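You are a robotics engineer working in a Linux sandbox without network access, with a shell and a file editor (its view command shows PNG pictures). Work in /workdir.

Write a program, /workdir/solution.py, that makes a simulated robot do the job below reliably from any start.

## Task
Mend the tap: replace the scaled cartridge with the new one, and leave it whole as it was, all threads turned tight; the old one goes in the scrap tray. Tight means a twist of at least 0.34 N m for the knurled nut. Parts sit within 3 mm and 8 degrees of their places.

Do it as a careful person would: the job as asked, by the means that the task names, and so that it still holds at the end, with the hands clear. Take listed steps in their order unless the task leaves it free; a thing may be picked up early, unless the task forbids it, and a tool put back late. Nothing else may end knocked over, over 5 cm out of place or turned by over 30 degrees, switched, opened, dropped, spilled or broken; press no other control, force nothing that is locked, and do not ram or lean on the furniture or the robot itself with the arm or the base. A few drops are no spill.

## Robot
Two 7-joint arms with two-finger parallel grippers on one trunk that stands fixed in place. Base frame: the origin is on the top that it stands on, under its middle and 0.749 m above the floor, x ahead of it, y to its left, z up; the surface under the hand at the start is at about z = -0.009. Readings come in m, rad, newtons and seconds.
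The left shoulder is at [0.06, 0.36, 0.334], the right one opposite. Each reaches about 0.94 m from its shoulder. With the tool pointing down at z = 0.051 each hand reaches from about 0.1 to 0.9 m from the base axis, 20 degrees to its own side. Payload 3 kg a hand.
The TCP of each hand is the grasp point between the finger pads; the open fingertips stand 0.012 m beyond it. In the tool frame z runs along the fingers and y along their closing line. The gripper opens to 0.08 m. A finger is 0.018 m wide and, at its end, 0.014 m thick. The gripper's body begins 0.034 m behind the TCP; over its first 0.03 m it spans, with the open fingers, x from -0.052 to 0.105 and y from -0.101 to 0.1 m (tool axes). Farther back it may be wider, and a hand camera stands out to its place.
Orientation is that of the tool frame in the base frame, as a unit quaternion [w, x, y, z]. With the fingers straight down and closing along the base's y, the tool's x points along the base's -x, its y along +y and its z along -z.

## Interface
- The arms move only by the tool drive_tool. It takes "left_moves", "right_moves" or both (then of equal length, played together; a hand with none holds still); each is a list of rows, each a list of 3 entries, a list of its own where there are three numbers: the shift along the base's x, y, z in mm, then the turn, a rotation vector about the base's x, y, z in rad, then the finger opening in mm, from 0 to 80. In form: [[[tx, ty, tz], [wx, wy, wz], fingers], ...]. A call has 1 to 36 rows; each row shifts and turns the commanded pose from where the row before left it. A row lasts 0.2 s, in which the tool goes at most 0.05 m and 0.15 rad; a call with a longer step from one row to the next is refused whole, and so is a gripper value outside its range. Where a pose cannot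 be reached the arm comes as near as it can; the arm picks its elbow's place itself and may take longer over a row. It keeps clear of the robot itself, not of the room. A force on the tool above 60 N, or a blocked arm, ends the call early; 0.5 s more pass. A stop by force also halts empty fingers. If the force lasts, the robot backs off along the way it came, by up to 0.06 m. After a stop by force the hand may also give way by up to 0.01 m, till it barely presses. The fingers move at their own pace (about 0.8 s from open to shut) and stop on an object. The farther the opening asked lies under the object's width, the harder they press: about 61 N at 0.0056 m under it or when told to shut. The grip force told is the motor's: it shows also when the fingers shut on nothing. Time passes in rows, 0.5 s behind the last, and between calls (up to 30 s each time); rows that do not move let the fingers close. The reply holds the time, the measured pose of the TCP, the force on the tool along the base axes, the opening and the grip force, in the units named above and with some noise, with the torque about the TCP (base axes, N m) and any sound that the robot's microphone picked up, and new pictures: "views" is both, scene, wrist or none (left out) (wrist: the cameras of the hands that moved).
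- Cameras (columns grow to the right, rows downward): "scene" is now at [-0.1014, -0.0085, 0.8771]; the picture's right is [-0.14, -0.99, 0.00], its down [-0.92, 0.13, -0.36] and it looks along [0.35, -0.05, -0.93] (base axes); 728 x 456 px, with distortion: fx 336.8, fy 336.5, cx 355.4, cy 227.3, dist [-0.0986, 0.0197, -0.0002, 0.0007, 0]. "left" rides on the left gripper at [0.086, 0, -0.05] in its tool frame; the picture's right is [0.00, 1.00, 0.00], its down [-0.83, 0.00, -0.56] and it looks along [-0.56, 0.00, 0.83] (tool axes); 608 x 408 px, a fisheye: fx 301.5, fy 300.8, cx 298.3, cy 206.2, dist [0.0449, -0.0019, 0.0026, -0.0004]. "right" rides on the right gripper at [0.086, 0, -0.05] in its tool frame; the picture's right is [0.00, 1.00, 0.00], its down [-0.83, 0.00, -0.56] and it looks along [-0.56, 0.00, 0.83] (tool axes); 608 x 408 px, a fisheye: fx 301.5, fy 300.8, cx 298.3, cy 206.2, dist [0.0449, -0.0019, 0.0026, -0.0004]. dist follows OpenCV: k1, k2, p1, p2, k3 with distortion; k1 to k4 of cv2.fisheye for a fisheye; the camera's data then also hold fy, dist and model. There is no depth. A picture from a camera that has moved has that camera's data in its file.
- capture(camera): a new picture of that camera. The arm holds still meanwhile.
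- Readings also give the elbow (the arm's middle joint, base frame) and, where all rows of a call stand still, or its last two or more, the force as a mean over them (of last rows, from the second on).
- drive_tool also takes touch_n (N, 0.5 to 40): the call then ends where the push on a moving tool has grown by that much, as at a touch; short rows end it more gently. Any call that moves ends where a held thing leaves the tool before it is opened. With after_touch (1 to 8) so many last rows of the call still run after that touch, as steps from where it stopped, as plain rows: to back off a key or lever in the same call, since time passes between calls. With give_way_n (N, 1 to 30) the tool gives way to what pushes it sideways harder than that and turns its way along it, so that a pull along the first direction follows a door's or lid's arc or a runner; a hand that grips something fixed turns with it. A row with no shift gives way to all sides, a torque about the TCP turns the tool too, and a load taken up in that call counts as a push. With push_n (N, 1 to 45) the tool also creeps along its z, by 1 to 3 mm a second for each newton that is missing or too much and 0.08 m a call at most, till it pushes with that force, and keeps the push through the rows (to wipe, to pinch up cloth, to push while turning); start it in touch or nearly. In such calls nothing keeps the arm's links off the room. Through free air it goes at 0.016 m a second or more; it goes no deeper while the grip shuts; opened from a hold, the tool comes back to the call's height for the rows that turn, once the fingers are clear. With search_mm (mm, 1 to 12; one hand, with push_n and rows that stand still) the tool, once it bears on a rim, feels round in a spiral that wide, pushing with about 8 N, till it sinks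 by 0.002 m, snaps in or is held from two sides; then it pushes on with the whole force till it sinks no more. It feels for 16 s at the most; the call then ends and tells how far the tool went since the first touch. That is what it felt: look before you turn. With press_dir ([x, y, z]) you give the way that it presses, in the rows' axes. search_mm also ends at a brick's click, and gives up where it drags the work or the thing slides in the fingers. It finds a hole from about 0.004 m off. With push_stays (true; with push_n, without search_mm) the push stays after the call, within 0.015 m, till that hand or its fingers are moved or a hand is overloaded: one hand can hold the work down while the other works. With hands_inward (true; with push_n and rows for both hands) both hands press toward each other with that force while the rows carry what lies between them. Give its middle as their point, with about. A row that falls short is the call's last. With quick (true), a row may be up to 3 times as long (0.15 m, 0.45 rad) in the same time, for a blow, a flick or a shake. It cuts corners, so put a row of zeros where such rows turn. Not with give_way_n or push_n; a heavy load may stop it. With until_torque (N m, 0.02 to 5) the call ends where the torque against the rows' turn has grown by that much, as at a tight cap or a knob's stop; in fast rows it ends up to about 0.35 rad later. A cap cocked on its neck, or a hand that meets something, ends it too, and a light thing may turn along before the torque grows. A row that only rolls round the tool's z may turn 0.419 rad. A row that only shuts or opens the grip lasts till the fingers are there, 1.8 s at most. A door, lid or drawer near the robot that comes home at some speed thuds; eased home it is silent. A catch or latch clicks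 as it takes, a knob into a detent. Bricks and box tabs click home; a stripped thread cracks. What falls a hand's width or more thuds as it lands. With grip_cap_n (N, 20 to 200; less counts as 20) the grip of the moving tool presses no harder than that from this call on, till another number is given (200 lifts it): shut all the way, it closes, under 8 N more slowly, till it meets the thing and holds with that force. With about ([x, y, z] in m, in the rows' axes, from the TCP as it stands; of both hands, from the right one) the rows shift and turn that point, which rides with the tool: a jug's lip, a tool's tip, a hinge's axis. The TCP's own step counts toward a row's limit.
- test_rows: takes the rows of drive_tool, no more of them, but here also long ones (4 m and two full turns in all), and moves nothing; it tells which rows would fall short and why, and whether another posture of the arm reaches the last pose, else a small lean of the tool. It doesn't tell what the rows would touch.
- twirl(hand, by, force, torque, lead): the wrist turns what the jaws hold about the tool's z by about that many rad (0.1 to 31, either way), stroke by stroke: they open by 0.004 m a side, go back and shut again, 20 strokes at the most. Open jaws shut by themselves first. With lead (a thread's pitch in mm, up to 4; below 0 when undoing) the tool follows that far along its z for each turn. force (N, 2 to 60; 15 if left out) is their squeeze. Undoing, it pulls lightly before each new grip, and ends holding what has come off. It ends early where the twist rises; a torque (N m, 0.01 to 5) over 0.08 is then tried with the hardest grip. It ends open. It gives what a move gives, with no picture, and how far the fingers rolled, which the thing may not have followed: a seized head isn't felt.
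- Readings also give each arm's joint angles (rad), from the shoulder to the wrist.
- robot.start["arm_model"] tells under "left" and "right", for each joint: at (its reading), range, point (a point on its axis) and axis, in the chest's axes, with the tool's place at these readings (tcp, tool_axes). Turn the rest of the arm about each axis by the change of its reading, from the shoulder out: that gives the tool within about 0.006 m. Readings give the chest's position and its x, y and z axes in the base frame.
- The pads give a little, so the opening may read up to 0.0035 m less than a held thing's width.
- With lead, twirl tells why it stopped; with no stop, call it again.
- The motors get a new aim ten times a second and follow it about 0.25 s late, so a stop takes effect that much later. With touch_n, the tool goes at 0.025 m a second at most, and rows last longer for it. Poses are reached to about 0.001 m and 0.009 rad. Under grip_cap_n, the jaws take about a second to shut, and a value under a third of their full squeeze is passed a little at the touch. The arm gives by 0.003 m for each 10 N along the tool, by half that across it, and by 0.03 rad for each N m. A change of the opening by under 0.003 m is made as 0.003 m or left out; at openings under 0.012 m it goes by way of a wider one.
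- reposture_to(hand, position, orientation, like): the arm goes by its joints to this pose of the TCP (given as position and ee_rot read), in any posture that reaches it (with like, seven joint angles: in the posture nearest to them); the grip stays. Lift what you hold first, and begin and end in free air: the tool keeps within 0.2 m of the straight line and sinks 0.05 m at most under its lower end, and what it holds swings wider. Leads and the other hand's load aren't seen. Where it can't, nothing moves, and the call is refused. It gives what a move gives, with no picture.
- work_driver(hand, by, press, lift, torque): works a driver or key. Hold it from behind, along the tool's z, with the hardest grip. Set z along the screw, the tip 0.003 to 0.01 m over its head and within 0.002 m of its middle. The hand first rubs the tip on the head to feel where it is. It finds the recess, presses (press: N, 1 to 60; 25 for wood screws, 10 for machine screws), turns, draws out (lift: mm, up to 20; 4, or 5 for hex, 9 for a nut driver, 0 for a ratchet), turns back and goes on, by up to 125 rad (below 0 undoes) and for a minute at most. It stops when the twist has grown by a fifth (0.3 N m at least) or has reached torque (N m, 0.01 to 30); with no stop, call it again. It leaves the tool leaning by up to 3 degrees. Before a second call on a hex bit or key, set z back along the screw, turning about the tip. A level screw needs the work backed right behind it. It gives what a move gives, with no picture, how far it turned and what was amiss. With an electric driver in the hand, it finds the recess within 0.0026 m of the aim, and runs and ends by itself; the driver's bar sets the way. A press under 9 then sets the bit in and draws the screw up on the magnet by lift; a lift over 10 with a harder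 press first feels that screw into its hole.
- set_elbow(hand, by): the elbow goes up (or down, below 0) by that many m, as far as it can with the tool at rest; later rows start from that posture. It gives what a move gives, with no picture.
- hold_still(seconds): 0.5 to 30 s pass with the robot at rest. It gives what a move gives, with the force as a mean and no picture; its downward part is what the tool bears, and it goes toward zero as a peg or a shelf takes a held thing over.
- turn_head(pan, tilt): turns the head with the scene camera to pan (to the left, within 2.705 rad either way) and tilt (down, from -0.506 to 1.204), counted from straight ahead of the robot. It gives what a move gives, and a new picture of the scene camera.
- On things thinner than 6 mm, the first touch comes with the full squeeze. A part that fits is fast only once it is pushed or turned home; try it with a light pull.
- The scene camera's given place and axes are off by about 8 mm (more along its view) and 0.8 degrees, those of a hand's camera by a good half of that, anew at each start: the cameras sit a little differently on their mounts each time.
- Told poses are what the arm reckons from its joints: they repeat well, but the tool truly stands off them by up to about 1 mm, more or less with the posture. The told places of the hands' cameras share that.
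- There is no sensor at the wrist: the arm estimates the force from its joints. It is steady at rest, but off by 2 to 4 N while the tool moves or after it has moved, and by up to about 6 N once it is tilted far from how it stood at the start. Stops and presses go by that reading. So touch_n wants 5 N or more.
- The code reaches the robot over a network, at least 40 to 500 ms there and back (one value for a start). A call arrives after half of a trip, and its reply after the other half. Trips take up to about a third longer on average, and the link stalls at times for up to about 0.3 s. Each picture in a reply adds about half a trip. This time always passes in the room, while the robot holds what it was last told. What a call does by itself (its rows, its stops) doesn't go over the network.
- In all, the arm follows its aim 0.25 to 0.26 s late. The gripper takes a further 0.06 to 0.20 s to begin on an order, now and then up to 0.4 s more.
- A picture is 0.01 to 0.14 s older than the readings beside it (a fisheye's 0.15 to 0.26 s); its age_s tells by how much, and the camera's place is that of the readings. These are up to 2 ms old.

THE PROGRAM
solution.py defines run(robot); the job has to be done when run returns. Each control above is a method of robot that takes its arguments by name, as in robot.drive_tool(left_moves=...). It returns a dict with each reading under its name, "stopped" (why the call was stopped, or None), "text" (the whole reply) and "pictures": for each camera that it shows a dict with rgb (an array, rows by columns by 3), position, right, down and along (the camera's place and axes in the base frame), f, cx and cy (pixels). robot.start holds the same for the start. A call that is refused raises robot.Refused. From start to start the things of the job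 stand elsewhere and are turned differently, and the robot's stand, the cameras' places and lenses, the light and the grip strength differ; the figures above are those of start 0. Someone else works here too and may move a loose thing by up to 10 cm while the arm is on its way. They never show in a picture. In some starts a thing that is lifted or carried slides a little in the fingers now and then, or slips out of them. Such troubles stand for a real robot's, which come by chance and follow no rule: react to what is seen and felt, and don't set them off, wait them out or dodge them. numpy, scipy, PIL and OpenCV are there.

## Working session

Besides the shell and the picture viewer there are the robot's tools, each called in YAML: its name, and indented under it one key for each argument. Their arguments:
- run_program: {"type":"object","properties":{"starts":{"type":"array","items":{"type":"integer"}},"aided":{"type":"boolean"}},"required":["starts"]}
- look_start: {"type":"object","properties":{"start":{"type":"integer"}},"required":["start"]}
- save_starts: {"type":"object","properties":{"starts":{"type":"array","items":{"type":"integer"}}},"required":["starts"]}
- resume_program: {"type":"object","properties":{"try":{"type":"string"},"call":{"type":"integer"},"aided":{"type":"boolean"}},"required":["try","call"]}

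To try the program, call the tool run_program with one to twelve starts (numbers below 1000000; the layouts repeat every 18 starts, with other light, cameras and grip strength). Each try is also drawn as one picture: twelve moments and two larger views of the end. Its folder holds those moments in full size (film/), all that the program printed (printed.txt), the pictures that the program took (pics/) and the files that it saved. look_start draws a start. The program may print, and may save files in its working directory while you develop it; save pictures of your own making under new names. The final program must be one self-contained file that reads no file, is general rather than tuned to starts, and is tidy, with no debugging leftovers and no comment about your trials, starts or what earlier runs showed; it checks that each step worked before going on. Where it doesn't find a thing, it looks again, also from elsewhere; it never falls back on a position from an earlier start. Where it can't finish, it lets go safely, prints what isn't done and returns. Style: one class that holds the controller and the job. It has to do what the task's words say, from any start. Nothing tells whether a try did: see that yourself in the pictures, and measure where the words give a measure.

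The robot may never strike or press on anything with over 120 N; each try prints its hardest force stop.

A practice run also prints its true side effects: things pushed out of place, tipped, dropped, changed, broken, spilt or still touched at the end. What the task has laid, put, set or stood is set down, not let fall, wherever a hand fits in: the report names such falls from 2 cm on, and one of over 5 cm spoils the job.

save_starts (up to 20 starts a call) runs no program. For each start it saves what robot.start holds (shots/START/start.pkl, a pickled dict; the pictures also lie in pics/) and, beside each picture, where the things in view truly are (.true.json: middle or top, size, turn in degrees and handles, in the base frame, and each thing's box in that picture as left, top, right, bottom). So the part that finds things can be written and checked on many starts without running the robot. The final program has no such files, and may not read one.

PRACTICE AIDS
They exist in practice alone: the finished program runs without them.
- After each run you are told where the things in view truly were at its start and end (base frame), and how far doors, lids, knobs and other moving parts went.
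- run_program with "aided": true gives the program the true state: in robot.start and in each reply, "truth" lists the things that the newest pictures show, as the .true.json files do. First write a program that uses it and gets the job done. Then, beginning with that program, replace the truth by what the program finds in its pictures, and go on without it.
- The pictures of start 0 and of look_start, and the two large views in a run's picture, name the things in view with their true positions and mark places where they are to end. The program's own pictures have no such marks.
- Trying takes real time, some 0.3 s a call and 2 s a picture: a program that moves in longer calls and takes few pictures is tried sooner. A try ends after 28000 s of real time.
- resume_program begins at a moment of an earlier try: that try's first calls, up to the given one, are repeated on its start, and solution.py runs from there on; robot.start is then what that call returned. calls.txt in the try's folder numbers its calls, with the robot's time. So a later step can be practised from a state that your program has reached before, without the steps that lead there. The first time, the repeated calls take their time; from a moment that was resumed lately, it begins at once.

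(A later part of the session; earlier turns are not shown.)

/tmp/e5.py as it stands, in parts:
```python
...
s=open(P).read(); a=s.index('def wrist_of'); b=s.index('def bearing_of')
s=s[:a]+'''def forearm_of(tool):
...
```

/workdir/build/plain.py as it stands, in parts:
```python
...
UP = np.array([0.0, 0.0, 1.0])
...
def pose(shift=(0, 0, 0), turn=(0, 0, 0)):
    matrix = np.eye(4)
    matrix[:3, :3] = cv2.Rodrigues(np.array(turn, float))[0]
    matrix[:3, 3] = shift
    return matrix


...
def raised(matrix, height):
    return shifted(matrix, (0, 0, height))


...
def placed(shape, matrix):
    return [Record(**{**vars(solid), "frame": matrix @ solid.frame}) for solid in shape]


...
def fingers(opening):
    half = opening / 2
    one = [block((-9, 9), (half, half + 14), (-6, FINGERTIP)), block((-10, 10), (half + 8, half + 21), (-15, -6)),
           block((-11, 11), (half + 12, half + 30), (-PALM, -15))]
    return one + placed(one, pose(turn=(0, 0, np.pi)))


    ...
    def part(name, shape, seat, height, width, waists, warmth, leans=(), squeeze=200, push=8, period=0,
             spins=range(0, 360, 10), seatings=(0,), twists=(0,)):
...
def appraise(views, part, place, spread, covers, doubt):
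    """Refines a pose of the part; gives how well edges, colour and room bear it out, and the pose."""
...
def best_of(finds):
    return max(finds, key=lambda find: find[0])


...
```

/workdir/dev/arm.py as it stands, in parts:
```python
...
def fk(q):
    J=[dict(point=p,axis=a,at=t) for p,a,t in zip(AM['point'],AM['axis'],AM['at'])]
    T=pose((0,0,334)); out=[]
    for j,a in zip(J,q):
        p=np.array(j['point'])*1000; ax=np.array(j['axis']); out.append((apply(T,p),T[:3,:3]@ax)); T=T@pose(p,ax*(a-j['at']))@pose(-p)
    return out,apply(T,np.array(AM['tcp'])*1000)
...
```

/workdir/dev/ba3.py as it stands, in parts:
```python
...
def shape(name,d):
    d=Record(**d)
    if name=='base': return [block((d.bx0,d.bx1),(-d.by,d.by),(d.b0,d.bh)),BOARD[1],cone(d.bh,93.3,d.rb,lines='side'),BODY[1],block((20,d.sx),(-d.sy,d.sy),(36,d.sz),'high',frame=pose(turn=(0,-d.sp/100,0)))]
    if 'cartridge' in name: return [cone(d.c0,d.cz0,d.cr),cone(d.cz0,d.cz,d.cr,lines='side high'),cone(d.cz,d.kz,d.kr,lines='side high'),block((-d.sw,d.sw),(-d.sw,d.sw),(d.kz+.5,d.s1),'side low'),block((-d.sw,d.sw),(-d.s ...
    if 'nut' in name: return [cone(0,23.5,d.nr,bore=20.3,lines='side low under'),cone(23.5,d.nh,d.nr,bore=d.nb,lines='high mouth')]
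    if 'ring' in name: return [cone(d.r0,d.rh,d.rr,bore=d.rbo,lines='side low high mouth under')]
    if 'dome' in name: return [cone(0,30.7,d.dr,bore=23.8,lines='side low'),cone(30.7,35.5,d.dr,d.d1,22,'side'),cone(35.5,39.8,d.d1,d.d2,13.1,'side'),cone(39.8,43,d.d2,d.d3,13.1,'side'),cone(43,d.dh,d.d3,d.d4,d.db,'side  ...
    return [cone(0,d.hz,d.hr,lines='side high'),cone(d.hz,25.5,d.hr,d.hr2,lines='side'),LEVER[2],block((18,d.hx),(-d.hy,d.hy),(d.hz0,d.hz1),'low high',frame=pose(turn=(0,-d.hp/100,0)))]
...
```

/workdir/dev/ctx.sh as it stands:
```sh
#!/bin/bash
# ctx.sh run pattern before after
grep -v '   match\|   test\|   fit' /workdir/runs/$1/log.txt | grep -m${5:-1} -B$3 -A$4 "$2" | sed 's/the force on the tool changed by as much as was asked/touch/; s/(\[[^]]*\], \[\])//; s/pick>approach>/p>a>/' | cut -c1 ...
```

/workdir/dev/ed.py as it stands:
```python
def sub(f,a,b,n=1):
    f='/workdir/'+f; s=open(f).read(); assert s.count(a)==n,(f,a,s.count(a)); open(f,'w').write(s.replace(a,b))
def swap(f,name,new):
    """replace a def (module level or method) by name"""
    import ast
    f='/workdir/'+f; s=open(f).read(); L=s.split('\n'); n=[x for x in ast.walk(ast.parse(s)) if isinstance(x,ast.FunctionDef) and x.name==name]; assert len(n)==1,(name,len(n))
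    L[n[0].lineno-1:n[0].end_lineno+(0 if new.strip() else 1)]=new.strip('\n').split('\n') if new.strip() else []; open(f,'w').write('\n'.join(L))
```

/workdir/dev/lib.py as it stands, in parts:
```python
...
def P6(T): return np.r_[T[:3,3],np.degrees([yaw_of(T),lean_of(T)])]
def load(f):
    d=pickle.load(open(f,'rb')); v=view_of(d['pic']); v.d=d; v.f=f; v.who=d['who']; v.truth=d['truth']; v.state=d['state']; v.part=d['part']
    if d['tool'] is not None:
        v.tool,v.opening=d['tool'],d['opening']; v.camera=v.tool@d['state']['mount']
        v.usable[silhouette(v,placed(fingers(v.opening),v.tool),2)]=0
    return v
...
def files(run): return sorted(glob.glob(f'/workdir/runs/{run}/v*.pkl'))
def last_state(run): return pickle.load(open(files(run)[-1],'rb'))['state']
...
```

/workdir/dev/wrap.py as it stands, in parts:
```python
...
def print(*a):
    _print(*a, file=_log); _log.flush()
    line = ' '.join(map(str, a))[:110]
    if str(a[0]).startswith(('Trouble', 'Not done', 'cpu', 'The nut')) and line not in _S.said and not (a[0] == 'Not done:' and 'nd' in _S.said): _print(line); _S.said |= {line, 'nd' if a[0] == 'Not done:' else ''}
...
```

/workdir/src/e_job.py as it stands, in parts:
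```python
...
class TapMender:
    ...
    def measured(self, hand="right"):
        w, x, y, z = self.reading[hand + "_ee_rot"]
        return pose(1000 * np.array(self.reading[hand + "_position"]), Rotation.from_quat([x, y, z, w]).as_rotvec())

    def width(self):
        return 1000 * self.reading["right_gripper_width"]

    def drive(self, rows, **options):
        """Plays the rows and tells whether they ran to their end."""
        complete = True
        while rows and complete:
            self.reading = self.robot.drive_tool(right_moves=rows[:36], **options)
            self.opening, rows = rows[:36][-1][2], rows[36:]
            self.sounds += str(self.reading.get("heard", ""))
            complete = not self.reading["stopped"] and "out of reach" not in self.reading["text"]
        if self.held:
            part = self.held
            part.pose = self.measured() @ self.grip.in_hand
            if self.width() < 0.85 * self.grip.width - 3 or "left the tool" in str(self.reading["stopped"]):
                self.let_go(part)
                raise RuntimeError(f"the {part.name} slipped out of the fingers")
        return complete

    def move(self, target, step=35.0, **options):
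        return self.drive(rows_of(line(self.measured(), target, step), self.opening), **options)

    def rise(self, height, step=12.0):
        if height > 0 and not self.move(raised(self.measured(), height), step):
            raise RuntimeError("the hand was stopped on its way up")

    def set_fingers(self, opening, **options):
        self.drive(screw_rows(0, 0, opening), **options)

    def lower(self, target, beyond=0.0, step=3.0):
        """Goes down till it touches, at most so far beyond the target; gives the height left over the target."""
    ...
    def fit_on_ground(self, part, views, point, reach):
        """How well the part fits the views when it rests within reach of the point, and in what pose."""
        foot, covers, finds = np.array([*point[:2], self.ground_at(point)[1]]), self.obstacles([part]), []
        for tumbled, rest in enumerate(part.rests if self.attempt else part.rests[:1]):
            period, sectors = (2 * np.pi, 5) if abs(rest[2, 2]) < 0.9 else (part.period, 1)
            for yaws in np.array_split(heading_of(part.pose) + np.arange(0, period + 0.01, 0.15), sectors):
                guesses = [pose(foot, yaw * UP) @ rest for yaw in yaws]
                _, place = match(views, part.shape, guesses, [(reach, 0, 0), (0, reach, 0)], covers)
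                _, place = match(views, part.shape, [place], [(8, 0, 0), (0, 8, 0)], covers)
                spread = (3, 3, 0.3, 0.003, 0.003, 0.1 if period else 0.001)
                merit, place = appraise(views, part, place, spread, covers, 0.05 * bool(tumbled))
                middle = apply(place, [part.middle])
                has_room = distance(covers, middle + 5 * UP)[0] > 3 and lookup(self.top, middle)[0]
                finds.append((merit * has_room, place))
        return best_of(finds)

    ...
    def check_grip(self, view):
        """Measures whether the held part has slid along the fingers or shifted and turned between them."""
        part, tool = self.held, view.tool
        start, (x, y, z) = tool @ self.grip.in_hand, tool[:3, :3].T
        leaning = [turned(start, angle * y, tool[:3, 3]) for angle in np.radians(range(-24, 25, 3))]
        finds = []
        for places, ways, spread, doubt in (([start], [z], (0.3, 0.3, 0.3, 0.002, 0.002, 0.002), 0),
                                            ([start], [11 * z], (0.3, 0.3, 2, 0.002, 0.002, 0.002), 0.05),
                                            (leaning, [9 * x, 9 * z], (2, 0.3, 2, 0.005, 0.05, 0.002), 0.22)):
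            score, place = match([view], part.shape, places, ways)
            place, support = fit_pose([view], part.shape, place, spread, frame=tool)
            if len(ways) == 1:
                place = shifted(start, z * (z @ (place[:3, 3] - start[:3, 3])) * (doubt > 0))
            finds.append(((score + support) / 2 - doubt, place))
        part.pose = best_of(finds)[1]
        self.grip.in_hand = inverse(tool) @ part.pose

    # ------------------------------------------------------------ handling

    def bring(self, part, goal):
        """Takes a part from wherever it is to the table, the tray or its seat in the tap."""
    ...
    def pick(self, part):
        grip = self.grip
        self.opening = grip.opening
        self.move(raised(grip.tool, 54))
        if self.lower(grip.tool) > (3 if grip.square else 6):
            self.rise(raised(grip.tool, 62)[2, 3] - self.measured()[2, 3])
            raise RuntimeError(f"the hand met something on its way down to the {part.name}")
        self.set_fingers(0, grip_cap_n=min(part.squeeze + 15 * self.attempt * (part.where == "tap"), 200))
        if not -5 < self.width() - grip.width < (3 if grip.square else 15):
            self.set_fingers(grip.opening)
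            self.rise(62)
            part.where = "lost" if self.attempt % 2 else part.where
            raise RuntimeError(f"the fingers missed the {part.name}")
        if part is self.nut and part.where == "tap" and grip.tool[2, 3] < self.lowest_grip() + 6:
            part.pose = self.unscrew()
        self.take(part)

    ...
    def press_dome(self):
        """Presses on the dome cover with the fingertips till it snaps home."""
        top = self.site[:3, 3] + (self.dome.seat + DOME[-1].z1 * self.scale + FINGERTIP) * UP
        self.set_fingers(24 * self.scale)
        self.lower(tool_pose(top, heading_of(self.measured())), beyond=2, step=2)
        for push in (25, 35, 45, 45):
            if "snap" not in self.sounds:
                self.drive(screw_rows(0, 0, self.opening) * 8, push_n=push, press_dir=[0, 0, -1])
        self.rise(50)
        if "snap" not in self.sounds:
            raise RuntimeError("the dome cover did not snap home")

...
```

```bash
cd /workdir && cat > /tmp/e.py <<'E'
exec(open('dev/ed.py').read())
D,J='src/d_paths.py','src/e_job.py'
swap(J,'rise','''
    def rise(self, height, step=12.0):
        target = raised(self.measured(), height)
        if height > 0 and not any(self.move(target, step) for _ in range(2)):
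            raise RuntimeError("the hand was stopped on its way up")
''')
sub(J,'if not -5 < self.width() - grip.width < (3 if grip.square else 15):','if self.is_empty() or self.width() > grip.width + (3 if grip.square else 15):')
sub(J,'if self.width() < 0.85 * self.grip.width - 3 or "left','if self.is_empty() or "left')
sub(J,'''    def drive(self, rows''','''    def is_empty(self):
        return self.width() < 0.85 * self.grip.width - 3

    def drive(self, rows''')
sub(J,'''        part.pose = best_of(finds)[1]
''','''        part.pose = best_of(finds)[1]
        if part is self.new:
            pads = placed(fingers(view.opening), tool)
            part.pose = max(part.pose, part.pose @ pose(turn=np.pi / 2 * UP), key=lambda place: appraise(
                [view], part, place, (0.5, 0.5, 0.5, 0.002, 0.002, 0.002), pads, 0)[0])
''')
sub(J,'''"""Measures whether the held part has slid along the fingers or shifted and turned between them."""''','''"""Measures whether the held part has slid or turned in the fingers, and which way a cartridge's lugs point."""''')
sub(J,'else (part.period, 1)','else (part.period, 1 + (part is self.new))')
E
python3 /tmp/e.py; grep -n '68[4-9]\.[0-9] s' runs/039_start43/calls.txt; cat > solution.py <<'E'
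def run(robot):
    r=robot.start; print(r['right_position'],r['right_force'])
    for k in range(3):
        r=robot.drive_tool(right_moves=[[[0,0,-0.5],[0,0,0],25.5]]*20,touch_n=8); print(r['clock'],r['right_position'],r['right_force'],r['stopped'],r.get('heard'))
    r=robot.drive_tool(right_moves=[[[0,0,-0.7],[0,0,0],25.5]]*30); print(r['clock'],r['right_position'],r['right_force'],r['stopped'],r.get('heard'))
    r=robot.drive_tool(right_moves=[[[0,0,10],[0,0,0],25.5]]*4); print(r['right_position'],r['right_force'],r['stopped'],r.get('heard'))
E
```

```text
302:302 684.6 s drive_tool
303:303 686.8 s drive_tool
304:304 689.0 s drive_tool
```

resume_program:
  try: "039_start43"
  call: 304

```text
start 43: the program ran to its end; ended at 702 s after 5 calls; force stops 0; side effects: none; picture: runs/040_start43/film.png
truly, at the start (base frame, m): new cartridge middle [0.324, 0.289, 0.03], turned -94.0 degrees; tap lever middle [0.254, 0.043, 0.153], turned -92.0 degrees; dome cover middle [0.255, 0.078, 0.111], turned -92.0 degrees; scrap top [0.167, -0.11, -0.006], turned -122.0 degrees; mixer tap leaflet middle [0.529, 0.001, 0.124], turned -82.0 degrees
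truly, at the end (base frame, m): new cartridge middle [0.255, 0.078, 0.116], turned -91.0 degrees; scald stop ring middle [0.255, 0.079, 0.122], turned -92.0 degrees; tap lever middle [0.342, -0.146, 0.008], turned -101.0 degrees; dome cover middle [0.255, 0.078, 0.111], turned -92.0 degrees; scaled cartridge middle [0.164, -0.104, 0.034], turned -80.0 degrees; scrap top [0.168, -0.11, -0.006], turned -122.0 degrees; scrap tray middle [0.168, -0.11, 0.003], turned -122.0 degrees; mixer tap leaflet middle [0.529, 0.001, 0.124], turned -82.0 degrees
[0.2558, 0.0804, 0.147] [-6.2, -11.9, 36.3]
690.5 [0.256, 0.0798, 0.1469] [0.7, -0.5, 1.4] stopped in row 4 (right hand): the force on the tool changed by as much as was asked; the commanded pose now lies on the row's line, as far along as the tool got snap
692.4 [0.2559, 0.0798, 0.1469] [0.7, -1.6, 1.3] stopped in row 6 (right hand): the force on the tool changed by as much as was asked; the commanded pose now lies on the row's line, as far along as the tool got None
694.4 [0.2558, 0.0798, 0.1469] [0.7, -1.8, 1.3] stopped in row 7 (right hand): the force on the tool changed by as much as was asked; the commanded pose now lies on the row's line, as far along as the tool got None
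701.0 [0.2559, 0.0799, 0.1464] [-7.7, -21.3, 53.2] None None
[0.2555, 0.0794, 0.1656] [0.2, -1.2, -1.5] None None
```

```bash
cd /workdir && cat > /tmp/e.py <<'E'
exec(open('dev/ed.py').read())
D,J='src/d_paths.py','src/e_job.py'
sub(J,'(25, 35, 45, 45)','(25, 35, 45)')
sub(J,'''        self.rise(50)
''','''        if "snap" not in self.sounds:
            self.lower(self.measured(), beyond=8, step=0.5)
        self.rise(50)
''')
E
python3 /tmp/e.py; ./mk
```

```text
1571 build/plain.py
```

run_program:
  starts: [48,49,50,51,52,53,54,55,56,57,58,59]
  aided: true

```text
start 48: the program ran to its end; ended at 723 s after 320 calls; force stops 1, the hardest at 79 N; side effects: none; picture: runs/041_start48/film.png
truly, at the start (base frame, m): new cartridge middle [0.196, 0.177, 0.034], turned 42.0 degrees; tap lever middle [0.265, -0.001, 0.155], turned -91.0 degrees; dome cover middle [0.265, 0.034, 0.113], turned -91.0 degrees; scrap top [0.295, -0.147, -0.001], turned -68.0 degrees; mixer tap leaflet middle [0.557, -0.111, 0.122], turned -70.0 degrees
truly, at the end (base frame, m): new cartridge middle [0.265, 0.034, 0.119], turned 89.0 degrees; tap lever middle [0.265, -0.001, 0.155], turned -91.0 degrees; dome cover middle [0.265, 0.034, 0.113], turned -92.0 degrees; scaled cartridge middle [0.291, -0.146, 0.038], turned -100.0 degrees; scrap top [0.295, -0.147, -0.001], turned -68.0 degrees; scrap tray middle [0.295, -0.147, 0.008], turned -68.0 degrees; mixer tap leaflet middle [0.557, -0.111, 0.122], turned -70.0 degrees
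The nut bears 1.07 N m
Trouble* 680 insert>press_dome>rise>move stopped in row 2 : the force on the tool passed its limit at 79 N (th
cpu 50 s, pictures 60

start 49: the program ran to its end; ended at 695 s after 324 calls; force stops 0; side effects: none; picture: runs/041_start49/film.png
truly, at the start (base frame, m): new cartridge middle [0.353, -0.048, 0.035], turned 175.0 degrees; tap lever middle [0.249, -0.023, 0.155], turned -94.0 degrees; dome cover middle [0.251, 0.012, 0.114], turned -94.0 degrees; scrap top [0.272, -0.143, -0.001], turned -97.0 degrees; mixer tap leaflet middle [0.511, 0.027, 0.123], turned -102.0 degrees
truly, at the end (base frame, m): new cartridge middle [0.251, 0.012, 0.119], turned -95.0 degrees; tap lever middle [0.248, -0.023, 0.155], turned -95.0 degrees; dome cover middle [0.251, 0.012, 0.114], turned -96.0 degrees; scaled cartridge middle [0.267, -0.138, 0.039], turned 140.0 degrees; scrap top [0.272, -0.143, -0.001], turned -97.0 degrees; mixer tap leaflet middle [0.511, 0.027, 0.123], turned -102.0 degrees; scrap tray middle [0.272, -0.143, 0.009], turned -97.0 degrees
Trouble: the knurled nut slipped out of the fingers
The nut bears 1.02 N m
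cpu 52 s, pictures 63

start 50: the program ran to its end; ended at 653 s after 306 calls; force stops 1, the hardest at 60 N; side effects: none; picture: runs/041_start50/film.png
truly, at the start (base frame, m): new cartridge middle [0.441, 0.164, 0.042], turned -113.0 degrees; tap lever middle [0.264, 0.039, 0.172], turned -100.0 degrees; dome cover middle [0.271, 0.076, 0.127], turned -100.0 degrees; scrap top [0.298, -0.189, 0.003], turned -65.0 degrees; mixer tap leaflet middle [0.595, -0.047, 0.141], turned -106.0 degrees
truly, at the end (base frame, m): new cartridge middle [0.271, 0.076, 0.133], turned -100.0 degrees; tap lever middle [0.264, 0.039, 0.172], turned -100.0 degrees; dome cover middle [0.271, 0.076, 0.127], turned -102.0 degrees; scaled cartridge middle [0.291, -0.188, 0.046], turned -120.0 degrees; scrap top [0.3, -0.187, 0.003], turned -65.0 degrees; mixer tap leaflet middle [0.595, -0.047, 0.141], turned -106.0 degrees; scrap tray middle [0.3, -0.187, 0.013], turned -65.0 degrees
Trouble* 519 ip_nut>shut_on_nut>set_fingers stopped in row 1 : the force on the tool passed its limit at 60 N 
The nut bears 1.28 N m
cpu 48 s, pictures 59

start 51: the program ran to its end; ended at 742 s after 349 calls; force stops 0; side effects: none; picture: runs/041_start51/film.png
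truly, at the start (base frame, m): new cartridge middle [0.277, 0.119, 0.04], turned -94.0 degrees; tap lever middle [0.244, -0.03, 0.163], turned -96.0 degrees; dome cover middle [0.247, 0.006, 0.121], turned -96.0 degrees; scrap top [0.249, -0.196, 0.003], turned -69.0 degrees; mixer tap leaflet middle [0.483, -0.078, 0.132], turned -99.0 degrees; scrap tray middle [0.249, -0.196, 0.012], turned -69.0 degrees
truly, at the end (base frame, m): new cartridge middle [0.247, 0.006, 0.126], turned -95.0 degrees; tap lever middle [0.244, -0.03, 0.163], turned -95.0 degrees; dome cover middle [0.247, 0.006, 0.121], turned -98.0 degrees; scaled cartridge middle [0.245, -0.192, 0.043], turned -100.0 degrees; scrap top [0.249, -0.196, 0.003], turned -69.0 degrees; mixer tap leaflet middle [0.484, -0.078, 0.132], turned -98.0 degrees; scrap tray middle [0.249, -0.196, 0.012], turned -69.0 degrees
Trouble: the stop ring slipped out of the fingers
Trouble* 215 pick>lower>move the right forearm leant on something, up to 21 N
Trouble* 215 pick>lower>move stopped in row 19 : the arm was blocked
Trouble* 232 set_down>lower>move the right forearm leant on something, up to 16 N
Trouble* 232 set_down>lower>move stopped in row 10 : the arm was blocked
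Trouble* 233 set_down>lower>move the right forearm leant on something, up to 31 N
Trouble* 233 set_down>lower>move stopped in row 2 : the arm was blocked
Trouble* 234 set_down>lower>move the right forearm leant on something, up to 8 N
The nut bears 1.55 N m
cpu 55 s, pictures 65

start 52: the program ran to its end; ended at 628 s after 292 calls; force stops 0; side effects: none; picture: runs/041_start52/film.png
truly, at the start (base frame, m): new cartridge middle [0.216, 0.104, 0.036], turned -27.0 degrees; tap lever middle [0.244, -0.063, 0.163], turned -100.0 degrees; dome cover middle [0.251, -0.027, 0.119], turned -100.0 degrees; scrap top [0.258, -0.282, -0.002], turned -131.0 degrees; mixer tap leaflet middle [0.56, -0.182, 0.125], turned -108.0 degrees; scrap tray middle [0.258, -0.282, 0.007], turned -131.0 degrees
truly, at the end (base frame, m): new cartridge middle [0.251, -0.027, 0.125], turned 81.0 degrees; tap lever middle [0.245, -0.064, 0.163], turned -99.0 degrees; dome cover middle [0.251, -0.027, 0.119], turned -100.0 degrees; scaled cartridge middle [0.253, -0.277, 0.04], turned -120.0 degrees; scrap top [0.258, -0.282, -0.002], turned -131.0 degrees; scrap tray middle [0.258, -0.282, 0.007], turned -131.0 degrees; mixer tap leaflet middle [0.56, -0.182, 0.125], turned -108.0 degrees
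The nut bears 1.05 N m
cpu 50 s, pictures 60

start 53: the program ran to its end; ended at 770 s after 323 calls; force stops 0; side effects: none; picture: runs/041_start53/film.png
truly, at the start (base frame, m): new cartridge middle [0.321, -0.13, 0.038], turned -159.0 degrees; tap lever middle [0.23, -0.067, 0.158], turned -99.0 degrees; dome cover middle [0.236, -0.033, 0.117], turned -99.0 degrees; scrap top [0.093, -0.15, 0.003], turned -95.0 degrees; mixer tap leaflet middle [0.519, -0.075, 0.13], turned -88.0 degrees
truly, at the end (base frame, m): new cartridge middle [0.236, -0.033, 0.122], turned -98.0 degrees; tap lever middle [0.231, -0.067, 0.158], turned -98.0 degrees; dome cover middle [0.236, -0.033, 0.117], turned -100.0 degrees; scaled cartridge middle [0.092, -0.147, 0.042], turned -60.0 degrees; scrap top [0.093, -0.15, 0.003], turned -95.0 degrees; mixer tap leaflet middle [0.519, -0.075, 0.13], turned -88.0 degrees; scrap tray middle [0.093, -0.15, 0.013], turned -95.0 degrees
The nut bears 1.15 N m
cpu 51 s, pictures 60

start 54: the program ran to its end; ended at 771 s after 322 calls; force stops 0; side effects: none; picture: runs/041_start54/film.png
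truly, at the start (base frame, m): new cartridge middle [0.149, 0.172, 0.029], turned -23.0 degrees; tap lever middle [0.199, 0.005, 0.146], turned -85.0 degrees; dome cover middle [0.195, 0.039, 0.106], turned -85.0 degrees; scrap top [0.284, -0.26, -0.005], turned -102.0 degrees; mixer tap leaflet middle [0.381, 0.116, 0.132], turned -81.0 degrees
truly, at the end (base frame, m): new cartridge middle [0.196, 0.039, 0.111], turned -86.0 degrees; tap lever middle [0.198, 0.005, 0.146], turned -86.0 degrees; dome cover middle [0.195, 0.039, 0.106], turned -84.0 degrees; scaled cartridge middle [0.284, -0.263, 0.033], turned -100.0 degrees; scrap top [0.284, -0.26, -0.005], turned -102.0 degrees; mixer tap leaflet middle [0.381, 0.116, 0.132], turned -81.0 degrees
Trouble: things stand otherwise than thought where the old cartridge was to go
The nut bears 0.80 N m
cpu 56 s, pictures 61

start 55: the program ran to its end; ended at 788 s after 309 calls; force stops 1, the hardest at 60 N; side effects: none; picture: runs/041_start55/film.png
truly, at the start (base frame, m): new cartridge middle [0.193, 0.189, 0.029], turned 167.0 degrees; tap lever middle [0.263, 0.049, 0.147], turned -99.0 degrees; dome cover middle [0.269, 0.082, 0.106], turned -99.0 degrees; scrap top [0.203, -0.19, -0.005], turned -98.0 degrees; mixer tap leaflet middle [0.597, 0.141, 0.121], turned -86.0 degrees
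truly, at the end (base frame, m): new cartridge middle [0.268, 0.082, 0.111], turned -97.0 degrees; tap lever middle [0.264, 0.049, 0.147], turned -97.0 degrees; dome cover middle [0.269, 0.082, 0.106], turned -99.0 degrees; scaled cartridge middle [0.204, -0.192, 0.033], turned -100.0 degrees; scrap top [0.203, -0.189, -0.005], turned -98.0 degrees; mixer tap leaflet middle [0.597, 0.141, 0.121], turned -86.0 degrees; scrap tray middle [0.203, -0.189, 0.004], turned -98.0 degrees
Trouble* 444 insert stopped in row 3 : the force on the tool passed its limit at 60 N (the readings are from a
The nut bears 1.20 N m
cpu 48 s, pictures 60

start 56: the program ran to its end; ended at 733 s after 355 calls; force stops 0; side effects: none; picture: runs/041_start56/film.png
truly, at the start (base frame, m): new cartridge middle [0.249, 0.232, 0.036], turned 142.0 degrees; tap lever middle [0.236, 0.026, 0.164], turned -82.0 degrees; dome cover middle [0.231, 0.063, 0.12], turned -82.0 degrees; scrap top [0.221, -0.162, -0.002], turned -111.0 degrees; mixer tap leaflet middle [0.507, 0.045, 0.135], turned -73.0 degrees
truly, at the end (base frame, m): new cartridge middle [0.231, 0.063, 0.126], turned 98.0 degrees; tap lever middle [0.236, 0.027, 0.165], turned -82.0 degrees; dome cover middle [0.231, 0.063, 0.12], turned -82.0 degrees; scaled cartridge middle [0.218, -0.165, 0.04], turned -20.0 degrees; scrap top [0.221, -0.162, -0.002], turned -111.0 degrees; mixer tap leaflet middle [0.507, 0.045, 0.135], turned -73.0 degrees; scrap tray middle [0.221, -0.162, 0.008], turned -111.0 degrees
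The nut bears 0.71 N m
cpu 49 s, pictures 60

start 57: the program ran to its end; ended at 788 s after 312 calls; force stops 0; side effects: none; picture: runs/041_start57/film.png
truly, at the start (base frame, m): new cartridge middle [0.172, 0.089, 0.038], turned -75.0 degrees; tap lever middle [0.26, 0.081, 0.158], turned -105.0 degrees; dome cover middle [0.269, 0.115, 0.116], turned -105.0 degrees; scrap top [0.159, -0.18, 0.002], turned -127.0 degrees; mixer tap leaflet middle [0.492, 0.125, 0.14], turned -107.0 degrees
truly, at the end (base frame, m): new cartridge middle [0.269, 0.115, 0.122], turned 78.0 degrees; tap lever middle [0.261, 0.081, 0.158], turned -102.0 degrees; dome cover middle [0.269, 0.115, 0.116], turned -105.0 degrees; scaled cartridge middle [0.156, -0.185, 0.042], turned -100.0 degrees; scrap top [0.16, -0.18, 0.002], turned -127.0 degrees; mixer tap leaflet middle [0.492, 0.125, 0.14], turned -107.0 degrees
The nut bears 1.13 N m
cpu 55 s, pictures 61

start 58: the program ran to its end; ended at 751 s after 328 calls; force stops 0; side effects: none; picture: runs/041_start58/film.png
truly, at the start (base frame, m): new cartridge middle [0.085, 0.171, 0.032], turned 148.0 degrees; tap lever middle [0.255, 0.117, 0.151], turned -82.0 degrees; dome cover middle [0.25, 0.151, 0.11], turned -82.0 degrees; scrap top [0.17, -0.088, -0.004], turned -115.0 degrees; mixer tap leaflet middle [0.545, 0.267, 0.126], turned -64.0 degrees
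truly, at the end (base frame, m): new cartridge middle [0.25, 0.151, 0.115], turned 98.0 degrees; tap lever middle [0.254, 0.117, 0.151], turned -82.0 degrees; dome cover middle [0.25, 0.151, 0.11], turned -82.0 degrees; scaled cartridge middle [0.163, -0.085, 0.035], turned -80.0 degrees; scrap top [0.17, -0.087, -0.004], turned -115.0 degrees; mixer tap leaflet middle [0.545, 0.267, 0.126], turned -64.0 degrees; scrap tray middle [0.17, -0.087, 0.006], turned -115.0 degrees
The nut bears 1.07 N m
cpu 48 s, pictures 61

start 59: the program ran to its end; ended at 740 s after 329 calls; force stops 0; side effects: none; picture: runs/041_start59/film.png
truly, at the start (base frame, m): new cartridge middle [0.242, 0.225, 0.038], turned -68.0 degrees; tap lever middle [0.255, 0.058, 0.16], turned -88.0 degrees; dome cover middle [0.253, 0.093, 0.118], turned -88.0 degrees; scrap top [0.265, -0.113, 0.001], turned -92.0 degrees; mixer tap leaflet middle [0.547, -0.026, 0.126], turned -74.0 degrees
truly, at the end (base frame, m): new cartridge middle [0.253, 0.093, 0.124], turned -87.0 degrees; tap lever middle [0.254, 0.058, 0.161], turned -87.0 degrees; dome cover middle [0.253, 0.093, 0.118], turned -84.0 degrees; scaled cartridge middle [0.262, -0.118, 0.042], turned -100.0 degrees; scrap top [0.265, -0.113, 0.001], turned -92.0 degrees; scrap tray middle [0.265, -0.113, 0.011], turned -92.0 degrees; mixer tap leaflet middle [0.547, -0.026, 0.126], turned -74.0 degrees
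The nut bears 0.81 N m
cpu 47 s, pictures 59
```

```bash
cd /workdir && dev/ctx.sh 041_start48 'Trouble\* 680' 6 3; dev/ctx.sh 041_start50 'Trouble\* 519' 7 5;  dev/ctx.sh 041_start55 'Trouble\* 444' 7 4; grep -v '   match\|   fit' runs/041_start51/log.txt | grep -B14 -A22 -m1 'Trouble\* 215' | cut -c1-210; dev/ctx.sh 041_start54 'otherwise' 4 4
```

```text
 666.6 insert>press_dome>set_fingers [265.0, 34.3, 188.5] h88.5 l0.2 F[-0.1, -1.0, 1.6] Tz-0.05 w25.8 
 671.7 insert>press_dome>lower>move [266.0, 35.5, 150.3] h88.5 l0.2 F[0.3, 1.2, 1.1] Tz0.04 w25.8 ['stopped in row 21 : touch']
 674.1 insert>press_dome [265.8, 36.3, 149.6] h88.7 l0.1 F[-3.3, -4.2, 25.0] Tz0.06 w25.8 
 676.4 insert>press_dome [266.0, 36.4, 149.1] h88.5 l0.1 F[-5.5, -5.5, 35.4] Tz0.03 w25.8 
 678.8 insert>press_dome [265.4, 35.9, 148.6] h88.7 l0.2 F[-9.6, -13.9, 47.0] Tz0.00 w25.8 ['heard: snap']
 679.9 insert>press_dome>rise>move [265.8, 36.0, 149.0] h88.5 l0.2 F[-1.6, -2.8, 3.9] Tz-0.06 w25.8 ['stopped in row 2 : the force on the tool passed its limit at 79 N (the readings are from after the
Trouble* 680 insert>press_dome>rise>move stopped in row 2 : the force on the tool passed its limit at 79 N (the readings are from after the stop)
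 681.7 insert>press_dome>rise>move [265.3, 36.6, 199.0] h88.5 l0.2 F[0.8, -1.3, -0.8] Tz-0.07 w25.8 
Done: press the dome cover on
 685.5 approach>go_above>travel [299.6, 192.7, 71.8] h60.8 l0.2 F[-0.8, 0.5, 1.7] Tz0.02 w67.2 
 501.4 insert>screw_on>regrip_nut>shut_on_nut>set_fingers [270.8, 75.8, 143.8] h-150.6 l0.4 F[0.0, -0.5, 0.3] Tz-0.03 w51.9 
   grip force 33.2
 508.0 insert>screw_on [271.1, 75.8, 143.1] h8.4 l0.3 F[0.5, 0.3, -0.7] Tz-0.05 w51.9 
 509.5 insert>screw_on [271.1, 75.7, 143.1] h8.6 l0.3 F[1.7, 2.1, -2.1] Tz0.02 w51.9 
 517.0 insert>screw_on>regrip_nut [271.4, 75.5, 144.3] h-150.6 l0.1 F[-0.5, 0.1, -1.2] Tz-0.01 w61.8 
 517.8 insert>screw_on>regrip_nut>move [271.4, 76.3, 143.3] h-150.6 l0.1 F[0.0, -1.2, -0.5] Tz0.01 w61.8 
 518.9 insert>screw_on>regrip_nut>shut_on_nut>set_fingers [271.5, 76.0, 143.9] h-150.6 l0.2 F[-0.4, -1.9, -1.3] Tz0.01 w50.4 ['stopped in row 1 : the force on the tool passed its limit at 60 N (the re
Trouble* 519 ip_nut>shut_on_nut>set_fingers stopped in row 1 : the force on the tool passed its limit at 60 N (the readings are from after the stop)
   grip force 32.7
 525.3 insert>screw_on [270.4, 75.5, 143.3] h22.3 l0.4 F[-0.3, -1.4, 2.1] Tz-0.85 w50.4 ['stopped in row 30 : the torque grew by the amount asked']
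 527.0 insert>screw_on>strain_nut [270.3, 75.7, 143.2] h46.4 l0.4 F[0.1, 0.0, -0.9] Tz0.11 w62.4 
 527.8 insert>screw_on>strain_nut [270.3, 75.7, 143.1] h44.2 l0.4 F[0.8, -1.3, -0.9] Tz0.30 w62.4 
 528.6 insert>screw_on>strain_nut [270.3, 75.7, 143.1] h41.8 l0.4 F[-0.1, -0.5, -0.6] Tz0.05 w62.4 
 426.6 lift_clear>rise>move [193.3, 189.4, 81.6] h76.9 l0.2 F[-1.4, 0.0, -1.1] Tz-0.08 w9.6 
 432.1 insert>carry_over>travel [267.2, 82.7, 175.4] h170.5 l0.3 F[0.7, 1.3, 0.7] Tz-0.32 w9.6 
 433.3 insert>carry_over>look [267.6, 82.7, 176.1] h170.4 l0.3 F[0.6, 1.4, -0.2] Tz-0.23 w9.6 
   GRIP new cartridge moved [ 0. -0.  0.] turned [-0. -0. -0.]
 435.1 insert>move [268.1, 82.3, 169.7] h171.1 l0.5 F[0.5, 0.6, -0.3] Tz-0.12 w9.6 
 440.1 insert>lower>move [267.8, 82.7, 134.6] h171.1 l0.4 F[0.3, -0.2, 2.5] Tz0.01 w9.6 ['stopped in row 19 : touch']
 444.1 insert [268.1, 82.8, 134.6] h171.2 l0.2 F[-0.3, -0.4, 0.8] Tz0.01 w9.6 ['the right tool went since the first touch: [0.0002, -0.0001, 0.0]', 'stopped in row 3 : the force on the tool passed its
Trouble* 444 insert stopped in row 3 : the force on the tool passed its limit at 60 N (the readings are from after the stop)
 445.6 insert>leave>let_go>set_fingers [268.1, 82.7, 134.6] h171.2 l0.2 F[0.1, 0.0, 0.3] Tz0.01 w33.6 
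 446.8 insert>leave>look [268.1, 82.7, 134.6] h171.2 l0.2 F[0.1, 0.0, 0.3] Tz0.01 w33.6 
   SEE tap v[38] new cartridge 0.51 [268.7, 82.7, 111.8] l0 ('TRUE', [0.269, 0.083, 0.112], 0)
 449.4 insert>leave>rise>move [268.2, 82.1, 196.7] h171.1 l0.2 F[-0.2, -0.1, -0.3] Tz0.01 w33.6 
 189.8 lift_clear>rise>move [431.1, -396.8, 39.6] h69.8 l0.3 F[-0.5, -1.5, -0.3] Tz0.04 w34.6 
 191.7 set_down>carry_over>travel [431.1, -397.0, 129.6] h69.6 l0.2 F[0.4, -1.3, 0.5] Tz-0.01 w19.2 ([0.557, -0.103, -0.693, 2.808, -0.161, 0.422, -1.199], ['stopped in row 4 : the held thing left the tool'])
 193.1 set_down>carry_over>travel>let_go>set_fingers [431.1, -396.8, 129.4] h69.6 l0.3 F[0.0, -1.0, 0.5] Tz-0.01 w58.3 ([0.557, -0.103, -0.693, 2.808, -0.161, 0.422, -1.201], [])
Trouble: the stop ring slipped out of the fingers
 198.2 straighten_arm>travel [245.9, 5.4, 378.6] h107.7 l0.2 F[-0.1, -0.2, 0.1] Tz0.03 w58.3 ([1.014, -0.457, 0.077, 2.414, 0.033, 1.183, -0.81], [])
 199.1 straighten_arm>align_arm [246.4, 5.0, 378.5] h107.7 l0.1 F[-0.6, -0.4, 0.3] Tz-0.03 w58.3 ([1.061, -0.457, 0.033, 2.414, 0.017, 1.185, -0.796], [])
 206.0 approach>go_above>travel [430.8, -396.6, 72.9] h60.0 l0.2 F[-1.1, -0.2, 1.0] Tz0.08 w58.3 ([0.538, 0.155, -0.55, 2.787, 0.347, 0.234, -1.393], [])
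 206.9 approach>look [430.9, -396.5, 73.2] h60.0 l0.1 F[-1.4, -0.5, 1.0] Tz0.08 w58.3 
   SEE ground v[22] stop ring 0.67 [438.5, -397.1, 2.4] l0 ('TRUE', [0.438, -0.398, 0.003], 0)
 208.4 approach>go_above>travel [439.0, -397.1, 73.7] h59.5 l0.2 F[0.2, 0.4, 1.2] Tz0.09 w58.3 ([0.534, 0.168, -0.546, 2.763, 0.351, 0.25, -1.386], [])
 209.3 approach>look [438.8, -397.1, 73.6] h59.5 l0.1 F[0.3, 0.5, 0.8] Tz0.09 w58.3 
   SEE ground v[22, 23] stop ring 0.72 [438.4, -397.2, 2.4] l0 ('TRUE', [0.438, -0.398, 0.003], 0)
 210.6 pick>move [437.9, -397.0, 66.2] h59.5 l0.2 F[-0.3, -1.8, -0.1] Tz0.07 w58.3 
 215.2 pick>lower>move [438.1, -397.0, 12.1] h59.9 l0.2 F[-0.6, 0.1, -1.0] Tz0.00 w58.3 ['the right forearm leant on something, up to 21 N', 'stopped in row 19 : the arm was blocked']
Trouble* 215 pick>lower>move the right forearm leant on something, up to 21 N
Trouble* 215 pick>lower>move stopped in row 19 : the arm was blocked
 217.4 pick>set_fingers [438.3, -396.8, 12.2] h59.9 l0.1 F[-0.5, 0.2, -1.0] Tz0.00 w35.0 
   grip force 18.1
 218.2 pick>look [438.3, -396.8, 12.2] h59.9 l0.1 F[-0.2, 0.1, -0.9] Tz0.00 w35.0 
 219.9 pick>take>rise>move [437.8, -396.9, 28.8] h59.9 l0.1 F[-1.3, 0.9, -0.7] Tz-0.07 w35.0 
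 220.7 lift_clear>rise>move [437.8, -397.1, 40.5] h60.0 l0.3 F[-1.1, -0.3, -1.1] Tz-0.04 w35.0 
 223.8 set_down>carry_over>travel [428.7, -399.8, 70.5] h59.9 l0.3 F[-0.7, -1.3, 0.6] Tz0.07 w35.0 ([0.597, 0.171, -0.6, 2.787, 0.417, 0.234, -1.45], [])
 224.7 set_down>carry_over>look [428.4, -399.5, 70.3] h59.9 l0.3 F[-1.2, -1.1, 0.2] Tz0.05 w35.0 
   GRIP stop ring moved [-0.  0.  0.] turned [ 0. -0. -0.]
 226.2 set_down>travel [428.0, -400.2, 60.6] h60.0 l0.3 F[-0.1, 0.9, 1.0] Tz0.00 w35.0 ([0.572, 0.215, -0.548, 2.772, 0.565, 0.22, -1.567], [])
 229.3 set_down>lower>move [428.1, -400.1, 24.9] h59.9 l0.3 F[-0.7, -1.7, 0.5] Tz0.02 w35.0 
 231.7 set_down>lower>move [428.6, -400.1, 13.7] h59.9 l0.3 F[-1.0, -0.3, -0.7] Tz-0.03 w35.0 ['the right forearm leant on something, up to 16 N', 'stopped in row 10 : the arm was blocked']
Trouble* 232 set_down>lower>move the right forearm leant on something, up to 16 N
Trouble* 232 set_down>lower>move stopped in row 10 : the arm was blocked
 232.7 set_down>lower>move [428.8, -399.9, 12.7] h59.9 l0.3 F[0.7, -0.5, -0.4] Tz-0.01 w35.0 ['the right forearm leant on something, up to 31 N', 'stopped in row 2 : the arm was blocked']
Trouble* 233 set_down>lower>move the right forearm leant on something, up to 31 N
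Trouble* 233 set_down>lower>move stopped in row 2 : the arm was blocked
 233.9 set_down>lower>move [429.0, -399.5, 12.2] h60.0 l0.2 F[0.5, 0.0, 0.8] Tz0.00 w35.0 ['the right forearm leant on something, up to 8 N', 'stopped in row 3 : the force on the tool changed by as much as was 
Trouble* 234 set_down>lower>move the right forearm leant on something, up to 8 N
 235.0 set_down>leave>let_go>set_fingers [429.0, -399.5, 12.2] h60.0 l0.2 F[0.6, -0.2, 0.4] Tz0.00 w59.0 
 235.8 set_down>leave>look [429.0, -399.5, 12.2] h60.0 l0.2 F[0.6, 0.0, 0.4] Tz0.01 w59.0 
   SEE ground v[26] stop ring 0.57 [428.7, -400.3, 2.7] l0 ('TRUE', [0.429, -0.4, 0.003], 0)
 361.9 lift_clear>rise>move [194.8, 39.0, 177.2] h95.4 l11.4 F[-1.3, -0.9, -3.3] Tz-0.01 w9.6 
 367.0 set_down>carry_over>travel [275.3, -251.1, 119.3] h60.0 l11.9 F[-1.2, -0.6, -0.9] Tz-0.06 w9.6 
 368.0 set_down>carry_over>look [275.3, -251.0, 119.3] h60.0 l11.9 F[-0.9, 0.3, -0.5] Tz-0.02 w9.6 
   GRIP old cartridge moved [-0. -0.  0.] turned [-0.  0.  0.]
Trouble: things stand otherwise than thought where the old cartridge was to go
 371.1 set_down>carry_over>travel [284.8, -263.9, 118.3] h80.4 l11.1 F[-1.8, 0.4, -0.8] Tz-0.10 w9.6 
 372.1 set_down>carry_over>look [284.7, -263.8, 118.3] h80.3 l11.2 F[-1.7, 0.7, -0.9] Tz-0.09 w9.6 
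   GRIP old cartridge moved [ 0. -0.  0.] turned [ 0. -0. -0.]
 375.0 set_down>travel [283.0, -264.3, 108.3] h79.8 l11.7 F[0.2, 0.8, 1.1] Tz-0.10 w9.6 
```

```bash
cd /workdir && cat dev/arm.py; grep -n ' 21[0-7]\.[0-9] s\| 23[1-4]\.[0-9] s' runs/041_start51/calls.txt; grep -n ' 67[1-9]\.[0-9] s' runs/041_start48/calls.txt; cat > solution.py <<'E'
import cv2,numpy as np
def run(robot):
    r=robot.start; print(r['right_position'],r['right_force'],r['right_elbow'],r['right_joint angles'])
    p=robot.capture(camera='scene')['pictures']['scene']; cv2.imwrite('s.png',np.asarray(p['rgb'])[...,::-1])
    p=robot.capture(camera='right')['pictures']['right']; cv2.imwrite('r.png',np.asarray(p['rgb'])[...,::-1])
    p=robot.capture(camera='left')['pictures']['left']; cv2.imwrite('l.png',np.asarray(p['rgb'])[...,::-1])
E
```

```text
exec(open('dev/lib.py').read())
import re
DH=[(0,0,0),(0,0,-90),(0,316,90),(82.5,0,90),(-82.5,384,-90),(0,0,90),(88,0,90)]
S=pickle.load(open('shots/0/start.pkl','rb')); AM=S['arm_model']['right']
def fk(q):
    J=[dict(point=p,axis=a,at=t) for p,a,t in zip(AM['point'],AM['axis'],AM['at'])]
    T=pose((0,0,334)); out=[]
    for j,a in zip(J,q):
        p=np.array(j['point'])*1000; ax=np.array(j['axis']); out.append((apply(T,p),T[:3,:3]@ax)); T=T@pose(p,ax*(a-j['at']))@pose(-p)
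    return out,apply(T,np.array(AM['tcp'])*1000)
if __name__=='__main__':
  for run in sorted(glob.glob('runs/'+sys.argv[1])):
    st=last_state(run[5:]); tr=pickle.load(open(files(run[5:])[1],'rb'))['truth'].get('mixer tap leaflet'); worst=[]
    if tr:
        W,D,H=np.array(tr['size'])*1000; L=pose(np.array(tr['centre'])*1000,(0,0,np.radians(tr['yaw']+90)))@pose((-D/2,0,-H/2))
        leaf=placed([block((0,3),(-W/2,W/2),(0,H/np.cos(.56)),frame=pose(turn=(0,.56,0)))],L)
    for l in open(run+'/log.txt'):
        m=re.match(r'\s*([\d.]+) (\S+) (\[.*?\]) h(\S+) l(\S+) .*\((\[.*?\]),',l)
        if not m or float(m[5])>2: continue
        q=eval(m[6]); o,t=fk(q); T=tool_pose(eval(m[3]),np.radians(float(m[4]))); w,ax=o[5]; F=forearm_of(T); ax=ax*np.sign(ax@(F[1]-F[0])); up=unit(o[3][0]-w)
        P=np.array([w,w+75*ax,w+100*up,w+100*up+75*ax])
        worst.append((np.linalg.norm(w-F[0]),np.linalg.norm(P[1]-F[1]),distance(leaf,P).min()-55 if tr else 0,distance(placed(LEAFLET,st['leaflet']),F).min()-70,(o[3][0]-SHOULDER)@unit(F[1]-F[0]),float(m[1])))
    worst=np.array(worst); print(run,'wrist err, bulge err',worst[:,:2].max(0),'min true gap',worst[worst[:,2].argmin(),2:],'elbow left',worst[:,4].min(),worst[:,4].max())
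104:104 210.6 s drive_tool
105:105 215.2 s drive_tool
106:106 217.4 s drive_tool
116:116 231.7 s drive_tool
117:117 232.7 s drive_tool
118:118 233.9 s drive_tool
294:294 671.7 s drive_tool
295:295 674.1 s drive_tool
296:296 676.4 s drive_tool
297:297 678.8 s drive_tool
298:298 679.9 s drive_tool
```

resume_program:
  try: "041_start51"
  call: 105

```text
start 51: the program ran to its end; ended at 217 s after 3 calls; force stops 0; side effects: none; picture: runs/042_start51/film.png
truly, at the start (base frame, m): new cartridge middle [0.277, 0.119, 0.04], turned -94.0 degrees; tap lever middle [0.244, -0.03, 0.163], turned -96.0 degrees; dome cover middle [0.247, 0.006, 0.121], turned -96.0 degrees; scrap top [0.249, -0.196, 0.003], turned -69.0 degrees; mixer tap leaflet middle [0.483, -0.078, 0.132], turned -99.0 degrees; scrap tray middle [0.249, -0.196, 0.012], turned -69.0 degrees
truly, at the end (base frame, m): new cartridge middle [0.277, 0.119, 0.04], turned -94.0 degrees; scald stop ring middle [0.437, -0.398, 0.003], turned -113.0 degrees; tap lever middle [0.339, 0.173, 0.017], turned -80.0 degrees; knurled nut middle [0.247, 0.006, 0.114], turned -96.0 degrees; dome cover middle [0.364, -0.576, 0.023], turned 170.0 degrees; scaled cartridge middle [0.247, 0.006, 0.126], turned -96.0 degrees; scrap top [0.249, -0.196, 0.003], turned -69.0 degrees; scrap tray middle [0.249, -0.196, 0.012], turned -69.0 degrees; mixer tap leaflet middle [0.484, -0.078, 0.132], turned -98.0 degrees
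[0.4386, -0.3966, 0.0112] [1.8, 0.3, 1.6] [0.2551, -0.328, 0.5939] [0.229, 0.398, -0.164, 2.672, 0.742, 0.098, -1.703]
```

```bash
cd /workdir && ls runs/042_start51 runs/042_start51/film; cat > /tmp/t.py <<'E'
__name__='x'
exec(open('dev/arm.py').read())
for q in ([0.572, 0.215, -0.548, 2.772, 0.565, 0.22, -1.567],):
    o,t=fk(q)
    for p,a in o: print(p,a)
    print(t)
tr=pickle.load(open(files('041_start51')[1],'rb'))['truth']; print(tr['mixer tap leaflet']); print(P6(last_state('041_start51')['leaflet']))
E
python3 /tmp/t.py
```

```text
runs/042_start51:
calls.txt
film
film.png
l.png
pics
printed.txt
r.png
s.png
solution.py

runs/042_start51/film:
00_0s.png
01_13s.png
02_44s.png
03_57s.png
04_74s.png
05_87s.png
06_105s.png
07_120s.png
08_151s.png
09_174s.png
10_207s.png
11_217s.png
[  60. -360.  334.] [0. 0. 1.]
[  60. -360.  334.] [-0.54  0.84  0.  ]
[ 116.68 -323.5   642.77] [0.18 0.12 0.98]
[ 197.79 -322.38  627.72] [-0.03  0.99 -0.11]
[ 350.94 -357.47  267.71] [ 0.19 -0.1  -0.98]
[ 350.94 -357.47  267.71] [0.5  0.87 0.  ]
[ 427.11 -400.55  160.33] [-0.    0.01 -1.  ]
[ 426.94 -400.     60.34]
{'name': 'mixer tap leaflet', 'centre': [0.483, -0.078, 0.132], 'size': [0.422, 0.193, 0.266], 'yaw': -99.0, 'tilt': 0, 'foot_top_z': [-0.001, 0.265]}
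[388.   -56.    -0.86  -8.     0.  ]
```

```bash
cd /workdir && python3 -c "
import cv2,numpy as np
a=cv2.imread('runs/042_start51/s.png'); b=cv2.imread('runs/042_start51/film/11_217s.png'); print(b.shape); b=cv2.resize(b,None,fx=456/b.shape[0],fy=456/b.shape[0]); cv2.imwrite('/tmp/a.png',np.hstack([a,b[:456]]))"
```

```text
(400, 640, 3)
```

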